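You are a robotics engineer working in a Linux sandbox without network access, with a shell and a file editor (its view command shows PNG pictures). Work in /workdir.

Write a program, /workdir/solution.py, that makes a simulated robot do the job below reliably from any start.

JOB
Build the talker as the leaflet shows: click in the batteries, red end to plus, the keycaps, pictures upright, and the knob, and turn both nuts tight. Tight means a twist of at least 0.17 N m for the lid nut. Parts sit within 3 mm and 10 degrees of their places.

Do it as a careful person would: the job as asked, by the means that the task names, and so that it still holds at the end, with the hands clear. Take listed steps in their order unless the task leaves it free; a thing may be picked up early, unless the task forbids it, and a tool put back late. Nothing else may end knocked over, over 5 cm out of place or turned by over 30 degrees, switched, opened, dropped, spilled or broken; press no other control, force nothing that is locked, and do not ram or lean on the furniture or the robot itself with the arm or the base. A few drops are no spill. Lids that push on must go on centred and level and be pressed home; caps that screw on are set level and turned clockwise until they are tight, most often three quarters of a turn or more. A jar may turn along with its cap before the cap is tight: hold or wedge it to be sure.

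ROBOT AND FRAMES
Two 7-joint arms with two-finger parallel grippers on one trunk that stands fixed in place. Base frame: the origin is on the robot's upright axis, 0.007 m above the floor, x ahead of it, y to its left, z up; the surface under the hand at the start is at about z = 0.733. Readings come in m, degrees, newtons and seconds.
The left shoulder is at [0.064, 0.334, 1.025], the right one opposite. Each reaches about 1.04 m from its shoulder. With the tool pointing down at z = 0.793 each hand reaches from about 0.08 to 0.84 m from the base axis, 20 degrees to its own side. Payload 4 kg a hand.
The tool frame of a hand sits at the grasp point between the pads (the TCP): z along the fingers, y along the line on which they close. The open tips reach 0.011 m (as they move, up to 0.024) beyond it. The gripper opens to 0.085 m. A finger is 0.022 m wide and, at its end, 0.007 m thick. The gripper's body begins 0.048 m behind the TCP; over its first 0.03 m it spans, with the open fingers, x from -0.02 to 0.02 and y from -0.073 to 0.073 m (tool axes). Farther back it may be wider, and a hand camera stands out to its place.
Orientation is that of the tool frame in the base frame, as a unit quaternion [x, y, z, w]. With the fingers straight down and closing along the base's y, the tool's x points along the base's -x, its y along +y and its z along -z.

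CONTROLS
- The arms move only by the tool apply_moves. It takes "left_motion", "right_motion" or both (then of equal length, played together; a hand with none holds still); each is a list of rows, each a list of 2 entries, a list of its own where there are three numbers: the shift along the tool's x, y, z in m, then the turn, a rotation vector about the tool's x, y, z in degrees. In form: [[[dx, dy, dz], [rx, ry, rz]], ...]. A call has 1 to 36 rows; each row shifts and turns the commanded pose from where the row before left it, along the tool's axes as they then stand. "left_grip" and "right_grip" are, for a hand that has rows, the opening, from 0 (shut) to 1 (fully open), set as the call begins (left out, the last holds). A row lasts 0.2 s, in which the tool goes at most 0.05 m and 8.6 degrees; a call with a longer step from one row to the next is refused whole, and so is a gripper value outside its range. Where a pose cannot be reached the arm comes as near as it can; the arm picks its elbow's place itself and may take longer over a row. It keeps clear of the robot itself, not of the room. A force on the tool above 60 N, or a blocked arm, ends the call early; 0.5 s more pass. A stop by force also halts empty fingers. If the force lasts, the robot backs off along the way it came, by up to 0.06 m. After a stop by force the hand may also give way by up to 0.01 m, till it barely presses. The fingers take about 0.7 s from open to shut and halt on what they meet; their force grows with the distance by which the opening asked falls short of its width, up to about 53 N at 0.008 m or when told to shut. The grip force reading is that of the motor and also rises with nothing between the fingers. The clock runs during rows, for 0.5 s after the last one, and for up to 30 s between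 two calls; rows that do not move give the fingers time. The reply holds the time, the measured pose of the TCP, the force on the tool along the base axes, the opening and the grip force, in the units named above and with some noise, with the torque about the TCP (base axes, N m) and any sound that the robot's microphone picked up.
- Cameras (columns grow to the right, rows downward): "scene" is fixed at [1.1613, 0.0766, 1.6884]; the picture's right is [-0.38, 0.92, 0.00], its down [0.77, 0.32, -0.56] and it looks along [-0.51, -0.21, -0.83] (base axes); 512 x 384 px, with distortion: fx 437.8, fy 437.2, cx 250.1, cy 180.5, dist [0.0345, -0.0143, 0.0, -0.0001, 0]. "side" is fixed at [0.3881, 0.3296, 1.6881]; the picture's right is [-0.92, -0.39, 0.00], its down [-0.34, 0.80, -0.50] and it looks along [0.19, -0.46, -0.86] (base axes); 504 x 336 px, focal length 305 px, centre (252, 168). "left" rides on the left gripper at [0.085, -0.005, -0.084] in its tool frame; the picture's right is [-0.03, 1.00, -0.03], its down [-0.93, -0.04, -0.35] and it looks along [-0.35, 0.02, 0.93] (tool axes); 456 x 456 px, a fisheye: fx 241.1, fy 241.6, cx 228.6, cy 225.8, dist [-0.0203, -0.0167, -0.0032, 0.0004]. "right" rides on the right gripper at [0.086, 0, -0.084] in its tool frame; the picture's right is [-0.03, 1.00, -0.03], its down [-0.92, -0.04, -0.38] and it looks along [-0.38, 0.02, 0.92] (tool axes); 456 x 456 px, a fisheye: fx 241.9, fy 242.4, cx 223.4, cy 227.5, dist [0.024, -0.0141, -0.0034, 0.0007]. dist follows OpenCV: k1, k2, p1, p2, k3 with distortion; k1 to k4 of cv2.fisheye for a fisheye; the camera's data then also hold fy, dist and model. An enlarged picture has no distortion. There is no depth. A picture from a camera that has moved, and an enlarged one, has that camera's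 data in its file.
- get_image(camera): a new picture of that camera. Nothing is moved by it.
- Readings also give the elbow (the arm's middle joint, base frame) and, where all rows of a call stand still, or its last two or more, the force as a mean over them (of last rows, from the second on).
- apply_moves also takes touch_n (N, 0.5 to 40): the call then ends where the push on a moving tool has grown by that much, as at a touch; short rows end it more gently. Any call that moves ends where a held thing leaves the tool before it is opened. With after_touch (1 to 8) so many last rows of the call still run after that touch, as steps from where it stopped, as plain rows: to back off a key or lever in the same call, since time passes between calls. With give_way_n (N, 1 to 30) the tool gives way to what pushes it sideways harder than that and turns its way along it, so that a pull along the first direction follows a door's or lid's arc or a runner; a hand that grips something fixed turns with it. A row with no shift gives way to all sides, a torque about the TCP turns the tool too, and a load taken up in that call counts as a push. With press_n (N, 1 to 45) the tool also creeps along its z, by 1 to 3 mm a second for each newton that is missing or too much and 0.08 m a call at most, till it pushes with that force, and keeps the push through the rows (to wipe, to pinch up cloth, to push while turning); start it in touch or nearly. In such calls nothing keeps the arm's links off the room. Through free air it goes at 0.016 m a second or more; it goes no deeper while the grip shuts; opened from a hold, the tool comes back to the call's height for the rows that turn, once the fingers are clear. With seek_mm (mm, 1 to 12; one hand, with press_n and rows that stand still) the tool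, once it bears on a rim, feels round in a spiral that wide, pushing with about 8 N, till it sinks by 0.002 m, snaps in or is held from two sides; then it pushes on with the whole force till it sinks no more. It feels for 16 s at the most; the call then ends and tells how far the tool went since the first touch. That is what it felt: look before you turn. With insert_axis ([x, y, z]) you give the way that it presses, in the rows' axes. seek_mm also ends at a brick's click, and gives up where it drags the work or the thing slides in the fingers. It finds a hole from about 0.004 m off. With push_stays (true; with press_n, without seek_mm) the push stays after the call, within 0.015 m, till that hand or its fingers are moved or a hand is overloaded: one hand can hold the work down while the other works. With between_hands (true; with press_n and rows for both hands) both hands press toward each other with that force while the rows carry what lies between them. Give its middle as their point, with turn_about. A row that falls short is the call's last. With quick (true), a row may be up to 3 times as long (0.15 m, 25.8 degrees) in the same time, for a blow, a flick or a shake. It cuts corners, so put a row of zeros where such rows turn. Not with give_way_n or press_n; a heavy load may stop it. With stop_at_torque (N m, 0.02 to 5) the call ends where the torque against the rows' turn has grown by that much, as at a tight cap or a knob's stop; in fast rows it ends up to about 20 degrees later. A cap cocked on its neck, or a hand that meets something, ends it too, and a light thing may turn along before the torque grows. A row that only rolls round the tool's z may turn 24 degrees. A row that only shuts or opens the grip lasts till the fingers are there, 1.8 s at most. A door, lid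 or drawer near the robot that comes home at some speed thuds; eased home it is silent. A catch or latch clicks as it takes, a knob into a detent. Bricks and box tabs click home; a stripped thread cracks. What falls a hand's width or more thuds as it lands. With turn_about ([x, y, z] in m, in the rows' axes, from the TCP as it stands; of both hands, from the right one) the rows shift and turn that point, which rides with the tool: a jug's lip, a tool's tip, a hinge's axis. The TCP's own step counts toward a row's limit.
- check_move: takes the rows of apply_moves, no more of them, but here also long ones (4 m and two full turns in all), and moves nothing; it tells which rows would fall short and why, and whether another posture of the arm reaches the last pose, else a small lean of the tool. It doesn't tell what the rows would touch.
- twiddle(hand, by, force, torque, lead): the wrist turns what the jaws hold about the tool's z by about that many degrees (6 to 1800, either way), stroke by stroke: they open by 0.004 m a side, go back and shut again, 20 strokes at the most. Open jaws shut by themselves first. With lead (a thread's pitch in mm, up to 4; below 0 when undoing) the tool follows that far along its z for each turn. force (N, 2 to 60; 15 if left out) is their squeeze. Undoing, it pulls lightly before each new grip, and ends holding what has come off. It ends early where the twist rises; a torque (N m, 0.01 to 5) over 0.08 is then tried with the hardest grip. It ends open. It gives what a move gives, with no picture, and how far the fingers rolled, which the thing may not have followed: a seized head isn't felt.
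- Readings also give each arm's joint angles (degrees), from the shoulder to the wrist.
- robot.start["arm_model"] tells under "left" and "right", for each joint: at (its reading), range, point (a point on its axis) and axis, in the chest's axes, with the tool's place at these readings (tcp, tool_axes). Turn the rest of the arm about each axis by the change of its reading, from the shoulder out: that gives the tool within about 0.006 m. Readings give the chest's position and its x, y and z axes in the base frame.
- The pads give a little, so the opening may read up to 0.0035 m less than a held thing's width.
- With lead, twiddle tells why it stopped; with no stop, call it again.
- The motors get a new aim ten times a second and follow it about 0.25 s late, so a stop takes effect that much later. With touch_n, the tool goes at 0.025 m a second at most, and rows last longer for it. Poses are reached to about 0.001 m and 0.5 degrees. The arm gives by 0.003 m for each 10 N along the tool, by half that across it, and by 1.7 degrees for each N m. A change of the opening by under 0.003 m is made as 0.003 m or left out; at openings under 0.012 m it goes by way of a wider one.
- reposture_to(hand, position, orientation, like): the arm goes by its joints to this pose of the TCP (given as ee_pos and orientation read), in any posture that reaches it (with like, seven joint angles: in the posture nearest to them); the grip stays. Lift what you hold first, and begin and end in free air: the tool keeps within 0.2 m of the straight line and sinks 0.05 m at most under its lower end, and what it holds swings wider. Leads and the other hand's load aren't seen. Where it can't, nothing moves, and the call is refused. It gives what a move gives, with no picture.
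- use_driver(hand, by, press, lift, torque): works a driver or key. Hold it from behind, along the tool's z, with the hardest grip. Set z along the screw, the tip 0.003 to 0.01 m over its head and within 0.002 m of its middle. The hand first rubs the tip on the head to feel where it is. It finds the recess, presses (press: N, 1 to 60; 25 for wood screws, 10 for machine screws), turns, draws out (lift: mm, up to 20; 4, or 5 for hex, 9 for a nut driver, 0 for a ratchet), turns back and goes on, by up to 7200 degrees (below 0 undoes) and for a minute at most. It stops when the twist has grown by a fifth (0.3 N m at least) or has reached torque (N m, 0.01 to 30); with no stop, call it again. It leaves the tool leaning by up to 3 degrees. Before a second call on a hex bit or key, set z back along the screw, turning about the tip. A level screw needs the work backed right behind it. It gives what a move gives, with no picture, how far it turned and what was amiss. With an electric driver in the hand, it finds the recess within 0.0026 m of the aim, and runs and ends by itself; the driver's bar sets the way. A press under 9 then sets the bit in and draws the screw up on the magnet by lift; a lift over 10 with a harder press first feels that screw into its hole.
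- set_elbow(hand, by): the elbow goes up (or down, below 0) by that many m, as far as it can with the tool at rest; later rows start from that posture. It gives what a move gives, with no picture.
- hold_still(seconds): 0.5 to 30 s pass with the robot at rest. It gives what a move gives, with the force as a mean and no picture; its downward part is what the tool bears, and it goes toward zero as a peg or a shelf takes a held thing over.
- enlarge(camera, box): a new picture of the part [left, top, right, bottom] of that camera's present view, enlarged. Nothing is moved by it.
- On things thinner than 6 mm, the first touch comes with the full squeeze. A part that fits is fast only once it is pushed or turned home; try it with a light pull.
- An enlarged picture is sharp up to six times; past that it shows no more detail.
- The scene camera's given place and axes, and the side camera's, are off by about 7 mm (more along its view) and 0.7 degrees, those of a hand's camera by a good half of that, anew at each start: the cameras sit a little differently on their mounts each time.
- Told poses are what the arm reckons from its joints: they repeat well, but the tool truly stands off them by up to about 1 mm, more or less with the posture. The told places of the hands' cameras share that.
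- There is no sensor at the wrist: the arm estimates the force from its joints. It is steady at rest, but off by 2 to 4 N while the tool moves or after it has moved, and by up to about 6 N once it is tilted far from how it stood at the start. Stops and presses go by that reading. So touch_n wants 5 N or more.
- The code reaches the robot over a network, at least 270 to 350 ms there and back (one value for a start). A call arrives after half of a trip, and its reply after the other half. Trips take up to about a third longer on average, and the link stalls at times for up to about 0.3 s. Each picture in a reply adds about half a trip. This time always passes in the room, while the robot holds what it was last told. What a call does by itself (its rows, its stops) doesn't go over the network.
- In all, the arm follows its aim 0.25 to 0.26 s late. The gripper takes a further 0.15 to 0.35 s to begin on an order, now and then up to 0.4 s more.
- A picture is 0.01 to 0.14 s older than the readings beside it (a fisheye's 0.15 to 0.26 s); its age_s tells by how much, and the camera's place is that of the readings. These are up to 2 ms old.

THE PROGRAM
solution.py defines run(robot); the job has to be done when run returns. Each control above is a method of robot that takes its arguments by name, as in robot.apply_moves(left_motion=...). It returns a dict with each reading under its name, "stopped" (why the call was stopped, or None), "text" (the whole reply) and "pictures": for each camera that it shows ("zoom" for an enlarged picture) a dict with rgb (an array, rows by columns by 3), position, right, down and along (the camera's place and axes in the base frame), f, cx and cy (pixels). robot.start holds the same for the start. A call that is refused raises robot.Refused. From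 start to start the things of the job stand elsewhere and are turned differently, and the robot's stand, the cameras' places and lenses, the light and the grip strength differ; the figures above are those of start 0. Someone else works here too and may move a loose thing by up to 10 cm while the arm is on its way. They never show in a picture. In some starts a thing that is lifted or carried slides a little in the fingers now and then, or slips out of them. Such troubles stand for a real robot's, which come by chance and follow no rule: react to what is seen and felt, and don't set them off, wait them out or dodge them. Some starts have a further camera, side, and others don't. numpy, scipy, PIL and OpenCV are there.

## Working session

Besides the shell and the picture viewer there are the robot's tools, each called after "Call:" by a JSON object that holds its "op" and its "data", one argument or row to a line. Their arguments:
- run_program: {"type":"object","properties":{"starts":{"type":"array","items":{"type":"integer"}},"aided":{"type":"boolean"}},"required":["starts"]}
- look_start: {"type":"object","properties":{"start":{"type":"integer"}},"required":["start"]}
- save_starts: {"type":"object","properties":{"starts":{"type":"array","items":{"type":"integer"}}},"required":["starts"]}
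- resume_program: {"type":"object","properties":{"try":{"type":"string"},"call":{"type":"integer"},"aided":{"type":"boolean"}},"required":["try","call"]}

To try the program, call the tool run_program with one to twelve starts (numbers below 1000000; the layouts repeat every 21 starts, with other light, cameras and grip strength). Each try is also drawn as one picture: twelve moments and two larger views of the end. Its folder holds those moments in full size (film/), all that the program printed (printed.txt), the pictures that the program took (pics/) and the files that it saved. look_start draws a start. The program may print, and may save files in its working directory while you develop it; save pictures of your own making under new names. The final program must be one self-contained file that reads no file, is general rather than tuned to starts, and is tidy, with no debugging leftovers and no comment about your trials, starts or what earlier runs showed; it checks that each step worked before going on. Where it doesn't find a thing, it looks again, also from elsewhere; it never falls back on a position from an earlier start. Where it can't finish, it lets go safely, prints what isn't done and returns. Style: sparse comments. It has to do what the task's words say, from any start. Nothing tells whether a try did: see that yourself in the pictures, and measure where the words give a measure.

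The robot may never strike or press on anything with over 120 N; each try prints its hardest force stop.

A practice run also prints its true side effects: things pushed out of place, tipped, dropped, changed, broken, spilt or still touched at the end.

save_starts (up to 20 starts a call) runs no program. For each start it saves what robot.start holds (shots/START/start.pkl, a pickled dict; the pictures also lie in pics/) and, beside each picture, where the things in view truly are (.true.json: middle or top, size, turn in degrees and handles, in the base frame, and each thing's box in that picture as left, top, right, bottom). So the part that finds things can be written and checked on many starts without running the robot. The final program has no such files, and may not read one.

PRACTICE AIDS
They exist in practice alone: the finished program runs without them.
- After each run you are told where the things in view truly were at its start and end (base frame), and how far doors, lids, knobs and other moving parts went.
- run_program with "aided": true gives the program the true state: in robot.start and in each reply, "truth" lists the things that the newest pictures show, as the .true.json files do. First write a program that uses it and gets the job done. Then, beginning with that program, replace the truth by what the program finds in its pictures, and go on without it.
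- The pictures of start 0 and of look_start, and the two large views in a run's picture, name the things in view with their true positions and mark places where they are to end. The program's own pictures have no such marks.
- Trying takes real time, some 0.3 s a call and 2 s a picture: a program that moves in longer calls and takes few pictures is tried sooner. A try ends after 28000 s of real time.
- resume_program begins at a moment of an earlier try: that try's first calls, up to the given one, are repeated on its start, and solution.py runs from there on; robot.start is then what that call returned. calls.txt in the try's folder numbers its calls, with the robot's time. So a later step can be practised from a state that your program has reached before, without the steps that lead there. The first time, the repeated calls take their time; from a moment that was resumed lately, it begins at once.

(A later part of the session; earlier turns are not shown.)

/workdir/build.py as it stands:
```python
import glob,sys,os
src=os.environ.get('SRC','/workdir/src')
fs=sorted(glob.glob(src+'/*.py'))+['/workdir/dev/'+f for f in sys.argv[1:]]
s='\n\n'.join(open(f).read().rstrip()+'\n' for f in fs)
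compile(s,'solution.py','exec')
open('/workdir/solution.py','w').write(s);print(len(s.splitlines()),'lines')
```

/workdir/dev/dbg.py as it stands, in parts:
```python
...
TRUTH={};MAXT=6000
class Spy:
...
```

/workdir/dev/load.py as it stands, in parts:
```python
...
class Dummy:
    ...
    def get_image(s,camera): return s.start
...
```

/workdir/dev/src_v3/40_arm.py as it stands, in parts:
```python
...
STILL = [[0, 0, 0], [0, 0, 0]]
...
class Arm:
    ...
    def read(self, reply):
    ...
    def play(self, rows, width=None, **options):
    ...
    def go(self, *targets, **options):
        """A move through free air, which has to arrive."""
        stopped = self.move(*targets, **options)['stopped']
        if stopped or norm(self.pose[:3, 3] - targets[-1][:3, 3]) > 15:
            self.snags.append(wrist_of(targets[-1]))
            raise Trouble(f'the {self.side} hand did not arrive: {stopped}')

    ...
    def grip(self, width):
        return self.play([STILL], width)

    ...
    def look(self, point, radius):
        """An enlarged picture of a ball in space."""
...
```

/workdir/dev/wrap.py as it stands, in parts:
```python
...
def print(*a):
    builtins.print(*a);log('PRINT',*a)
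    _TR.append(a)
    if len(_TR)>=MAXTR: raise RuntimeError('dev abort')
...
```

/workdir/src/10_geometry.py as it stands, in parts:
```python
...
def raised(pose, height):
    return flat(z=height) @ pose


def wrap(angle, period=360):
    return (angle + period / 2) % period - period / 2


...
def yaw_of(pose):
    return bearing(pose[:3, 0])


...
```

```bash
cd /workdir && sed -n '393,399p' runs/038_start7/calls.txt; grep -E "^39[4-8] " runs/038_start7/log.txt | cut -c1-110; cat > dev/x15.py <<'E'
import builtins
def run(robot):
    robot=Spy(robot)
    side=min(('left','right'),key=lambda s:robot.start[s+'_ee_pos'][2])
    arm=Arm(robot,side)
    home=arm.pose.copy()
    def tr():
        arm.look(home[:3,3],150)
        n=min(sum([v for k,v in TRUTH.items() if 'nut' in k],[]),key=lambda t:norm(np.array(t['centre'][:2])*1e3-home[:2,3]))
        c=[v for k,v in TRUTH.items() if 'lid' in k and 'nut' not in k][0][0]
        home[:2,3]=np.array(n['centre'][:2])*1e3
        return f"nut-lid {n['yaw']-c['yaw']} lid {c['yaw']}"
    def stroke(tq,press,closed,dz=0):
        arm.go(raised(home,dz),width=32,rest=0)
        a=arm.grip(0 if closed else 32);p=arm.pose.copy()
        r=arm.play([STILL]*3+[[[0,0,0],[0,0,2]]]*11,stop_at_torque=tq,**({'press_n':press} if press else {}))
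        o=f"tq {tq} p {press} c {closed} g {arm.squeeze} {'STOP' if r['stopped'] else '-'} turn {wrap(yaw_of(p)-yaw_of(arm.pose)):.1f} dz {arm.pose[2,3]-p[2,3]:.1f} Fz {r[side+'_ft_force'][2]} Mz {a[side+'_wrist_torque'][2]} {r[side+'_wrist_torque'][2]}"
        m=robot.hold_still(seconds=1.5)[side+'_wrist_torque'][2]
        arm.grip(32);m2=robot.hold_still(seconds=1.5)[side+'_wrist_torque'][2]
        print(o,m,'open',m2,tr())
    print(tr())
    for tq in (0.03,0.06,0.1): stroke(tq,0,0)
    for tq in (0.1,0.15,0.2,0.25,0.3,0.35,0.4): stroke(tq,10,1)
    for tq in (0.2,0.25,0.3,0.35): stroke(tq,6,1,2)
    for tq in (0.2,0.3): stroke(tq,10,1,2)
E
python3 build.py dbg.py x15.py
```

```text
393 999.7 s apply_moves
394 1012.9 s twiddle
395 1014.4 s enlarge
396 1017.0 s apply_moves
397 1018.6 s apply_moves
398 1023.4 s apply_moves
399 1025.6 s apply_moves
394 1012.9 (1985) twidd l by=50 lead=1.0 torque=0.08 [710.50 236.80 800.00 yaw -99.98 tilt 0.36] F [-1.5, 0.0,
396 1017.0 (1988) apply l motion=1 grip=0.376 [710.50 236.80 800.10 yaw -95.59 tilt 0.36] F [-1.5, 0.1, -1.5] 
397 1018.6 (1990) apply l motion=1 grip=0.0 [710.50 237.30 800.30 yaw -95.19 tilt 0.26] F [-1.4, 0.0, -0.1] M 
398 1023.4 (2002) apply l press_n=10.305 stop_at_torque=0.45 motion=17 [710.60 235.50 796.30 yaw -129.79 tilt 
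1831 lines
```

Call:
{"op": "resume_program", "data": {
  "try": "038_start7",
  "call": 396,
  "aided": true
}}

```text
start 7: the program crashed; ended at 1018 s after 2 calls; force stops 0; side effects: none; picture: runs/052_start7/film.png
truly, at the start (base frame, m): 
truly, at the end (base frame, m): 
Traceback (most recent call last):
  File "solution.py", line 1827, in run
    print(tr())
          ~~^^
  File "solution.py", line 1815, in tr
    n=min(sum([v for k,v in TRUTH.items() if 'nut' in k],[]),key=lambda t:norm(np.array(t['centre'][:2])*1e3-home[:2,3]))
ValueError: min() iterable argument is empty
```

```bash
cd /workdir && python3 - <<'E'
s=open('dev/x15.py').read()
s=s.replace("        arm.look(home[:3,3],150)\n","""        TRUTH.clear()
        for cam in (side,'scene'):
            if 'lid nut' not in TRUTH or 'talker lid' not in TRUTH: robot.get_image(camera=cam)
        if 'lid nut' not in TRUTH or 'talker lid' not in TRUTH: return list(TRUTH)
""")
open('dev/x15.py','w').write(s)
E
python3 build.py dbg.py x15.py
```

```text
1834 lines
```

Call:
{"op": "resume_program", "data": {
  "try": "038_start7",
  "call": 396,
  "aided": true
}}

```text
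start 7: the program ran to its end; ended at 1235 s after 131 calls; force stops 0; side effects: none; picture: runs/053_start7/film.png
truly, at the start (base frame, m): 
truly, at the end (base frame, m): 
[]
tq 0.03 p 0 c 0 g 0.0 STOP turn 0.1 dz -0.9 Fz -0.1 Mz 0.0 -0.01 -0.01 open -0.01 []
tq 0.06 p 0 c 0 g 0.0 - turn 22.4 dz -0.2 Fz -0.8 Mz -0.02 -0.01 -0.02 open -0.02 []
tq 0.1 p 0 c 0 g 0.0 STOP turn 4.1 dz -1.5 Fz -0.6 Mz -0.15 -0.02 -0.02 open -0.02 []
tq 0.1 p 10 c 1 g 22.9 STOP turn 6.8 dz -3.0 Fz -1.5 Mz -0.03 -0.02 0.02 open 0.02 []
tq 0.15 p 10 c 1 g 22.4 STOP turn 7.7 dz -2.7 Fz 0.3 Mz -0.08 -0.01 0.02 open 0.02 []
tq 0.2 p 10 c 1 g 22.3 STOP turn 8.7 dz -3.3 Fz -1.3 Mz -0.1 0.09 0.08 open 0.07 []
tq 0.25 p 10 c 1 g 23.0 - turn 22.2 dz -3.6 Fz 9.4 Mz 0.04 0.05 0.02 open -0.03 []
tq 0.3 p 10 c 1 g 22.9 - turn 21.9 dz 0.1 Fz 10.2 Mz 0.07 0.05 0.05 open -0.03 []
tq 0.35 p 10 c 1 g 22.6 STOP turn 8.4 dz 0.0 Fz 0.7 Mz -0.29 -0.07 -0.06 open -0.07 []
tq 0.4 p 10 c 1 g 22.2 - turn 21.4 dz -4.0 Fz 9.5 Mz -0.23 0.04 0.04 open -0.06 []
tq 0.2 p 6 c 1 g 22.1 STOP turn 15.7 dz -0.1 Fz 1.1 Mz -0.05 -0.05 -0.04 open 0.01 []
tq 0.25 p 6 c 1 g 22.6 STOP turn 10.3 dz -1.6 Fz -0.8 Mz -0.09 -0.08 -0.06 open -0.07 []
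tq 0.3 p 6 c 1 g 23.4 - turn 21.7 dz -4.4 Fz 5.8 Mz -0.1 -0.02 -0.03 open -0.07 []
tq 0.35 p 6 c 1 g 22.5 - turn 21.7 dz -1.0 Fz 5.5 Mz -0.02 -0.06 -0.05 open -0.09 []
tq 0.2 p 10 c 1 g 23.2 STOP turn 3.3 dz -1.9 Fz -0.9 Mz -0.07 -0.16 -0.11 open -0.09 []
tq 0.3 p 10 c 1 g 22.6 STOP turn 9.5 dz -5.9 Fz -1.1 Mz -0.14 0.12 0.14 open 0.17 []
```

```bash
cd /workdir; ls; ls src dev; wc -l src/*; cat src/10_geometry* src/20_shapes*
```

```text
build.py
dev
kin.py
lib0.py
mont.py
pics
runs
shots
solution.py
src
start0
tab.py
dev:
cal.py
cal2.py
case0.pkl
case1.pkl
case2.pkl
dbg.py
drop.py
ed.py
ex.py
fix.pkl
fix0.py
gs.py
hs.py
icons.pkl
lg.sh
load.py
m1.py
m2.py
m3.py
m4.py
m5.py
m6.py
m7.py
maps.py
maps2.py
meas.py
mkresume.py
nuts.py
p1.py
pr.py
rs.py
skip.py
sm.sh
src_v0
src_v1
src_v2
src_v3
t1.py
t10.py
t11.py
t12.py
t13.py
t14.py
t15.py
t16.py
t17.py
t18.py
t2.py
t3.py
t3b.py
t4.py
t5.py
t6.py
t7.py
t8.py
t9.py
tips.py
topple.py
wrap.py
x1.py
x10.py
x11.py
x12.py
x13.py
x14.py
x15.py
x2.py
x3.py
x4.py
x5.py
x6.py
x7.py
x8.py
x9.py

src:
10_geometry.py
20_shapes.py
30_vision.py
40_arm.py
50_parts.py
60_bench.py
70_plan.py
80_job.py
  141 src/10_geometry.py
  233 src/20_shapes.py
  284 src/30_vision.py
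  266 src/40_arm.py
   94 src/50_parts.py
  178 src/60_bench.py
  155 src/70_plan.py
  345 src/80_job.py
 1696 total
"""Builds the talker. Lengths are in mm, angles in degrees, poses are 4x4 matrices."""
import contextlib
import functools
import itertools
from collections import namedtuple

import cv2
import numpy as np
from numpy.linalg import inv, norm
from scipy import ndimage
from scipy.spatial import ConvexHull, KDTree
from scipy.spatial.transform import Rotation


class Trouble(Exception):
    """A step did not work."""


# ---------------------------------------------------------------- geometry

UP = np.array([0.0, 0.0, 1.0])
FLIP = np.diag([1.0, -1.0, -1.0, 1.0])


def frame(place=(0, 0, 0), axes=None):
    pose = np.eye(4)
    pose[:3, 3] = place
    if axes is not None:
        pose[:3, :3] = axes
    return pose


def flat(x=0.0, y=0.0, z=0.0, yaw=0.0):
    c, s = np.cos(np.radians(yaw)), np.sin(np.radians(yaw))
    return np.array([[c, -s, 0, x], [s, c, 0, y], [0, 0, 1, z], [0, 0, 0, 1]])


def turned(x=0.0, y=0.0, z=0.0):
    return frame(axes=cv2.Rodrigues(np.radians([x, y, z]))[0])


def nudge(six):
    return frame(six[:3]) @ turned(*six[3:])


def six_of(pose):
    return np.r_[pose[:3, 3], Rotation.from_matrix(pose[:3, :3]).as_rotvec(degrees=True)]


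def moved(pose, points):
    return np.asarray(points, float) @ pose[:3, :3].T + pose[:3, 3]


def raised(pose, height):
    return flat(z=height) @ pose


def wrap(angle, period=360):
    return (angle + period / 2) % period - period / 2


def bearing(vector):
    return np.degrees(np.arctan2(vector[1], vector[0]))


def yaw_of(pose):
    return bearing(pose[:3, 0])


def tilt_of(pose):
    return np.degrees(np.arccos(np.clip(pose[2, 2], -1, 1)))


def levelled(pose, height):
    return flat(*pose[:2, 3], height, yaw_of(pose))


def apart(a, b):
    return norm(a[:2, 3] - b[:2, 3])


def unit(vectors):
    return vectors / (norm(vectors, axis=-1, keepdims=True) + 1e-12)


def block(x, y, width, depth, bottom, top):
    return np.array([[x - width / 2, y - depth / 2, bottom], [x + width / 2, y + depth / 2, top]])


def corners(box):
    return np.array(list(itertools.product(*box.T)))


def bounds_of(boxes):
    return np.array([np.min(boxes, (0, 1)), np.max(boxes, (0, 1))])


def grown(boxes, margin):
    return [box + np.outer((-1, 1), np.broadcast_to(margin, 3)) for box in boxes]


def lattice(low, high, gap):
    ticks = [np.linspace(a, b, int(np.ceil((b - a) / gap)) + 1) for a, b in zip(low, high)]
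    return np.stack(np.meshgrid(*ticks), -1).reshape(-1, len(ticks))


def crossing(points, ray, box):
    """Where rays from the points enter and leave a box, in lengths of the ray."""
    a, b = (box[:, None] - points) / (ray + 1e-9)
    return np.minimum(a, b).max(1), np.maximum(a, b).min(1)


def hidden(points, eye, boxes):
    """Tells for each point whether a box lies between it and the eye."""
    out = np.zeros(len(points), bool)
    for box in boxes:
        enter, leave = crossing(points, eye - points, box)
        out |= np.maximum(enter, 0.003) < np.minimum(leave, 1)
    return out


def overlap(pose, boxes, tops):
    """By how much boxes at that pose would have to rise to clear the tops of things."""
    local, depth = moved(inv(pose), tops), -np.inf
    enter, leave = crossing(local, -pose[2, :3], bounds_of(boxes))
    local = local[enter < leave]
    for box in boxes:
        enter, leave = crossing(local, -pose[2, :3], box)
        depth = leave[enter < leave].max(initial=depth)
    return depth


class Area:
    """The convex outline of points as seen from above, with a margin round it."""

    def __init__(self, points, margin=0.0):
        ring = [margin * flat(yaw=angle)[:2, 0] for angle in range(0, 360, 20)]
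        self.sides = ConvexHull((points[:, None, :2] + ring).reshape(-1, 2)).equations

    def depth(self, points):
        return -(points[..., :2] @ self.sides[:, :2].T + self.sides[:, 2]).max(-1)
# ---------------------------------------------------------------- shapes of the parts
# An edge sample is a place, a tangent and a shade: +1 where the side to the
# tangent's left is the brighter one, -1 where it is the darker, 0 where unknown.

def line(a, b, z, gap, shade=0):
    a, b = np.array([*a, z], float), np.array([*b, z], float)
    count = max(1, int(norm(b - a) / gap))
    share = (np.arange(count)[:, None] + 0.8) / (count + 0.6)
    return np.c_[a + share * (b - a), np.tile([*unit(b - a), shade], (count, 1))]


def polygon(points, z, gap, shade=0):
    sides = zip(points, np.roll(points, -1, 0))
    return np.vstack([line(a, b, z, gap, shade) for a, b in sides])


def oblong(x, y, width, depth, z, gap, shade=0, corner=0.0):
    points = np.array([(-1, -1), (1, -1), (1, 1), (-1, 1)]) * (width / 2, depth / 2) + (x, y)
    sides = [(a, b, corner * unit(b - a)) for a, b in zip(points, np.roll(points, -1, 0))]
    return np.vstack([line(a + cut, b - cut, z, gap, shade) for a, b, cut in sides])


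def octagon(width, depth, cut, z, gap):
    x, y = width / 2, depth / 2
    half = np.array([(x - cut, -y), (x, cut - y), (x, y - cut), (x - cut, y)])
    return polygon([*half, *-half], z, gap)


def circle(x, y, size, z, count, shade=0, flutes=0, swell=0.0):
    angle = (np.arange(count) + 0.5) * 2 * np.pi / count
    out = np.c_[np.cos(angle), np.sin(angle), 0 * angle]
    radius = (size / 2 + swell * np.cos(flutes * angle))[:, None]
    slope = (-swell * flutes * np.sin(flutes * angle))[:, None]
    tangent = unit(radius * np.cross(UP, out) + slope * out)
    return np.c_[radius * out + (x, y, z), tangent, np.full(count, shade)]


def placed(pose, edges):
    return np.c_[moved(pose, edges[:, :3]), edges[:, 3:6] @ pose[:3, :3].T, edges[:, 6]]


def drum(x, y, size, bottom, top):
    return [block(x, y, size * a, size * b, bottom, top)
            for a, b in ((0.92, 0.38), (0.71, 0.71), (0.38, 0.92))]


def walls(width, depth, thickness, top):
    return [wall for side in (-1, 1) for wall in (
        block(side * (width - thickness) / 2, 0, thickness, depth, 0, top),
        block(0, side * (depth - thickness) / 2, width, thickness, 0, top))]


class Shape:
    """Edges to look for; marks are those that tell the part and its turn at a glance."""

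    doubt = 0.0  # how much more readily than usual it fits other things

    def __init__(self, size, face, marks, edges, solids, period=360):
        self.size, self.face, self.solids, self.period = size, face, solids, period
        self.round, self.big = period < 90, size[0] > 100
        self.radius = size[0] / 2 if self.round else np.hypot(*size) / 2
        self.footprint = corners(block(0, 0, *size, 0, 0))[::2]
        self.marks, self.edges = np.vstack(marks), np.vstack([*marks, *edges])
        self.tops = np.vstack([lattice((*low[:2], high[2]), high, 6) for low, high in solids])
        self.bounds = bounds_of(solids)
        self.rest = -self.bounds[0, 2]
        self.stride = 4.0 if self.big else self.radius / 16 + 0.1
        self.turns = [0] if self.round else np.arange(0, period, 4 if self.big else 9)

    def middle(self, pose):
        return moved(pose, self.face * UP)

    def laid_flat(self, pose):
        return flat(*self.middle(pose) - self.face * UP, yaw_of(pose))

    def seen_from(self, eye, coarse=False):
        edges = self.marks if coarse else self.edges
        return edges[~hidden(edges[:, :3], eye, self.solids)]

    def joined(self, other, pose):
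        """This shape with another one built into it."""
        some = slice(None, 0 if other.round else None, 1 if other.big else 5)
        return Shape(self.size, pose[2, 3] + other.face if other.big else self.face,
                     [self.marks, placed(pose, other.marks[some])],
                     [self.edges[len(self.marks):], placed(pose, other.edges[len(other.marks):][some])],
                     self.solids + [box + pose[:3, 3] for box in other.solids])


class Cell(Shape):
    """A battery along x, red end ahead; its outline depends on the point of view."""

    def __init__(self):
        super().__init__((50.5, 14.2), 0.0, [np.zeros((0, 7))], [],
                         [block(0, 0, 49.7, 14.2, -3, 3), block(0, 0, 49.7, 7, -7.1, 7.1)])

    def seen_from(self, eye, coarse=False):
        middle = np.arctan2(eye[2], eye[1])
        half = np.arccos(self.rest / max(np.hypot(eye[1], eye[2]), 8))
        rows = []
        for angle in (middle - half, middle + half):
            y, z = 6.73 * np.cos(angle), 6.73 * np.sin(angle)
            rows += [(x, y, z, 1, 0, 0, 0) for x in np.arange(-23, 23, 2.0)]
        arcs = [(10.35, 7.1, 0.75, 1), (23.0, 7.1, 0.75, 0)]
        arcs.append((-24.85, 6.45, 1.8, 0) if eye[0] < -45 else (-24.5, 7.1, 0.75, 0))
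        if eye[0] > 45:
            arcs.append((24.85, 2.6, 1.9, 0))
        for x, radius, span, shade in arcs:
            for angle in middle + np.linspace(-span, span, 18) * half:
                c, s = np.cos(angle), np.sin(angle)
                rows.append((x, radius * c, radius * s, 0, -s, c, shade))
        return np.array(rows)


class Toppled(Shape):
    """A part that has tipped over about y, with the point pivot of its axis over the origin. On its way
    back up it next rests at the angle goal. Barrels are its round sections: size, bottom and top."""

    def __init__(self, angle, pivot, edges, boxes=(), barrels=(), goal=10, doubt=0.06):
        self.boxes, self.barrels, self.goal, self.doubt = boxes, barrels, goal, doubt
        period = 360 if angle < 180 else 0 if barrels else 90
        self.rims = np.vstack([*edges, *(circle(0, 0, size, z, 48) for size, *ends in barrels for z in ends)])
        turn = turned(y=angle) @ flat(z=-pivot)
        self.turn = raised(turn, -placed(turn, self.rims)[:, 2].min())
        edges = placed(self.turn, self.rims)
        box = bounds_of([edges[:, :3]])
        super().__init__(2 * abs(box).max(0)[:2], box[1, 2] / 2, [edges], [], [box], period)

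    def seen_from(self, eye, coarse=False):
        eye, edges = moved(inv(self.turn), eye), [self.rims]
        for (size, bottom, top), side in itertools.product(self.barrels, (-1, 1)):
            angle = bearing(eye) + side * np.degrees(np.arccos(min(size / 2 / norm(eye[:2]), 1)))
            outline = [(size / 2, 0, z, 0, 0, 1, 0) for z in np.arange(bottom + 1, top - 0.5)]
            edges.append(placed(flat(yaw=angle), np.array(outline)))
        edges = np.vstack(edges)
        out = hidden(edges[:, :3], eye, self.boxes)
        x, y, z = (edges[:, :3] + np.arange(0.5, 40)[:, None, None] * unit(eye - edges[:, :3])).T
        for size, bottom, top in self.barrels:
            out |= ((np.hypot(x, y) < size / 2) & (bottom < z) & (z < top)).any(1)
        return placed(self.turn, edges[~out])


# Each key: its switch on the board, the shade of its picture, the picture's outline.
KEYS = {
    'more': ((-54, 25), -1, [(0, 13.2), (-9.1, 3.6), (-3.15, 3.6), (-3.15, -4.85), (3.15, -4.85),
                             (3.15, 3.6), (9.1, 3.6)]),
    'drink': ((0, 25), 1, [(7.2, 13.5), (1.8, 13.2), (-0.1, 8.5), (-6.8, 8.5), (-4.4, -5.25),
                           (4.4, -5.25), (6.8, 8.5), (1.4, 8.5), (2.9, 11.9), (7.2, 12.2)]),
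    'eat': ((54, 25), -1, [(8.7, 12.2), (7.4, 13.4), (-0.9, 5.2), (-0.2, 4.8), (-10.05, 4.8),
                           (-9.4, 1.1), (-7.2, -2.05), (-3.9, -4.15), (0, -4.9), (3.9, -4.15),
                           (7.2, -2.05), (9.4, 1.1), (10.05, 4.8), (1.3, 4.8)]),
    'yes': ((-54, -25), 1, [(10.6, 10.05), (7.8, 12.4), (-2.45, -0.05), (-7.3, 4.9), (-9.9, 2.35),
                            (-3.6, -4.1), (-1.0, -4.1)]),
    'no': ((0, -25), 1, [(-5.95, 12.45), (-8.45, 9.9), (-2.55, 4), (-8.45, -1.9), (-5.95, -4.45),
                         (0, 1.4), (5.95, -4.45), (8.45, -1.9), (2.55, 4), (8.45, 9.9),
                         (5.95, 12.45), (0, 6.6)]),
    'help': ((54, -25), -1, [(-2.85, 13.55), (-1.35, 0.8), (1.35, 0.8), (2.85, 13.55)]),
}
SWITCHES = [key[0] for key in KEYS.values()]
BOARD_Y = -30.0
WINDOWS = [(x, y + BOARD_Y) for x, y in SWITCHES]
SLOTS = [(-26.7, 58.0), (29.2, 58.0)]
STUDS = [(-94.0, -12.0), (94.0, -12.0)]
RING, SHAFT = (-78.8, 58.0), (80.0, 58.0)
CAP_EDGES = [oblong(0, 0, 36.1, 36.1, 14.25, 3, corner=3.5), oblong(0, 0, 33.1, 33.1, 15.9, 2.5, corner=2.5),
             oblong(0, 0, 41.1, 41.1, 1.45, 2.5, corner=2.5)]
CAP_SOLIDS = [block(0, 0, size, size, 0, top) for size, top in ((40.8, 1.3), (35.8, 14.2), (33, 15.8))]


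def keycap_shape(name):
    _, shade, picture = KEYS[name]
    marks = [polygon(1.007 * np.array(picture), 16, 0.7, shade), CAP_EDGES[0]]
    if name == 'help':
        marks.append(circle(0, -3.25, 4.8, 16, 20, shade))
    return Shape((41, 41), 16, marks, CAP_EDGES[1:], CAP_SOLIDS)


def case_shape():
    arm, bar = 3.85, 1.25
    plus = np.array([(arm, -bar), (arm, bar), (bar, bar), (bar, arm), (-bar, arm), (-bar, bar),
                     (-arm, bar), (-arm, -bar), (-bar, -bar), (-bar, -arm), (bar, -arm), (bar, -bar)])
    marks = [octagon(215.8, 179.8, 7.05, 13, 5), oblong(0, 0, 208.5, 172.5, 13, 6, corner=8),
             oblong(0, 0, 208.5, 172.5, 6.25, 6, corner=8),
             circle(*RING, 28.9, 12.6, 20), oblong(*SHAFT, 17.6, 17.6, 21.8, 2, corner=1),
             oblong(1.1, 58, 111.2, 21.6, 10.35, 4, -1, corner=1)]
    edges = [circle(x, y, 9.3, 11.6, 10) for x in (-72, 72) for y in (12, -72)]
    for x, y in SLOTS:
        edges += [oblong(x - 18.65, y, 7.7, 2.5, 10.35, 1.2, 1),
                  polygon(plus + (x + 18.65, y), 10.35, 2)]
    edges.append(circle(*SHAFT, 3.5, 43, 10))
    solids = [block(0, 0, 208, 172, 0, 6.1), *walls(215.6, 179.6, 3.4, 12.8), *drum(*RING, 28.6, 0, 12.4),
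              block(*SHAFT, 17.6, 17.6, 0, 21.6), block(*SHAFT, 6, 6, 0, 42.8),
              block(1.1, 58, 111, 21.4, 0, 10.2), block(-27, -30, 5, 5, 0, 19), block(27, 8, 5, 5, 0, 19)]
    for stud in STUDS:
        edges += [circle(*stud, 11.9, 27.5, 16), circle(*stud, 4.05, 40.2, 10)]
        solids += [block(*stud, 11, 11, 0, 27.3), block(*stud, 6, 6, 0, 40)]
    solids += [block(x, 58, width, 20, 0, 21) for x, width in ((-54, 3), (1.2, 5), (56.5, 3))]
    return Shape((216, 180), 13, marks, edges, solids)


def board_shape():
    marks = [oblong(0, 0, 160, 100, 2, 8, corner=4), oblong(27, 0, 14, 14, 2.6, 1.5),
             circle(-27, 0, 6, 2, 14), circle(27, 38, 6, 2, 14)]
    edges, solids = [], [block(0, 0, 160, 100, 0, 1.8)]
    for x, y in SWITCHES:
        marks += [oblong(x, y, 28.1, 28.1, 2, 4, corner=4), oblong(x, y, 6.2, 6.2, 18.2, 3, 1)]
        edges.append(oblong(x, y, 15.6, 15.6, 11.8, 4, corner=1))
        solids += [block(x, y, 15.6, 15.6, 0, 11.8), block(x, y, 6.2, 6.2, 0, 18.2)]
    return Shape((160, 100), 2, marks, edges, solids)


def lid_shape():
    grille = [(i, j) for i in range(-3, 4) for j in range(-3, 4) if i * i + j * j in (0, 8, 9)]
    marks = [oblong(0, 0, 215.4, 179.5, 19.6, 8, corner=9), circle(*SHAFT, 8.3, 19.6, 16, -1),
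             oblong(0, 28, 76, 14, 36.4, 3, corner=4)]
    marks += [oblong(x, y, 38.3, 38.3, 19.6, 5, corner=1) for x, y in WINDOWS]
    edges = [circle(x, y, 6.7, 19.6, 12) for x, y in STUDS]
    edges += [circle(-79 + 5.4 * i, 58 + 5.4 * j, 2.8, 19.6, 4, -1) for i, j in grille]
    bars = [(0, 52, 215, 75.4), (0, -82, 215, 15.4), (0, -30, 147, 11.5), (-27, -30, 15.5, 89),
            (27, -30, 15.5, 89), (-90.4, -30, 34.3, 89), (90.4, -30, 34.3, 89)]
    solids = [block(*bar, 15, 19.4) for bar in bars]
    solids += [*walls(215.2, 179.3, 3, 19.4), block(0, 28, 75.6, 13.6, 19, 36.6)]
    return Shape((216, 180), 19.6, marks, edges, solids)


CASE, BOARD, LID, CELL = case_shape(), board_shape(), lid_shape(), Cell()
KEYCAPS = {name: keycap_shape(name) for name in KEYS}
SPEAKER = Shape((38, 38), 21, [circle(0, 0, 33.85, 21, 60, -1), circle(0, 0, 38, 20.3, 30)], [],
                drum(0, 0, 38, 0, 20.2), period=0)
NUT = Shape((24, 24), 12, [circle(0, 0, 22.85, 11.9, 72, 0, 18, 0.35), circle(0, 0, 6.6, 12, 28)], [],
            drum(0, 0, 24, 0, 11.7), period=20)
KNOB = Shape((26, 26), 17, [circle(0, 0, 23.7, 17, 72, 0, 12, 0.45),
                            circle(0, 0, 25.0, 16.3, 72, 0, 12, 0.45)], [],
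             drum(0, 0, 26, 0, 16.2), period=30)
```

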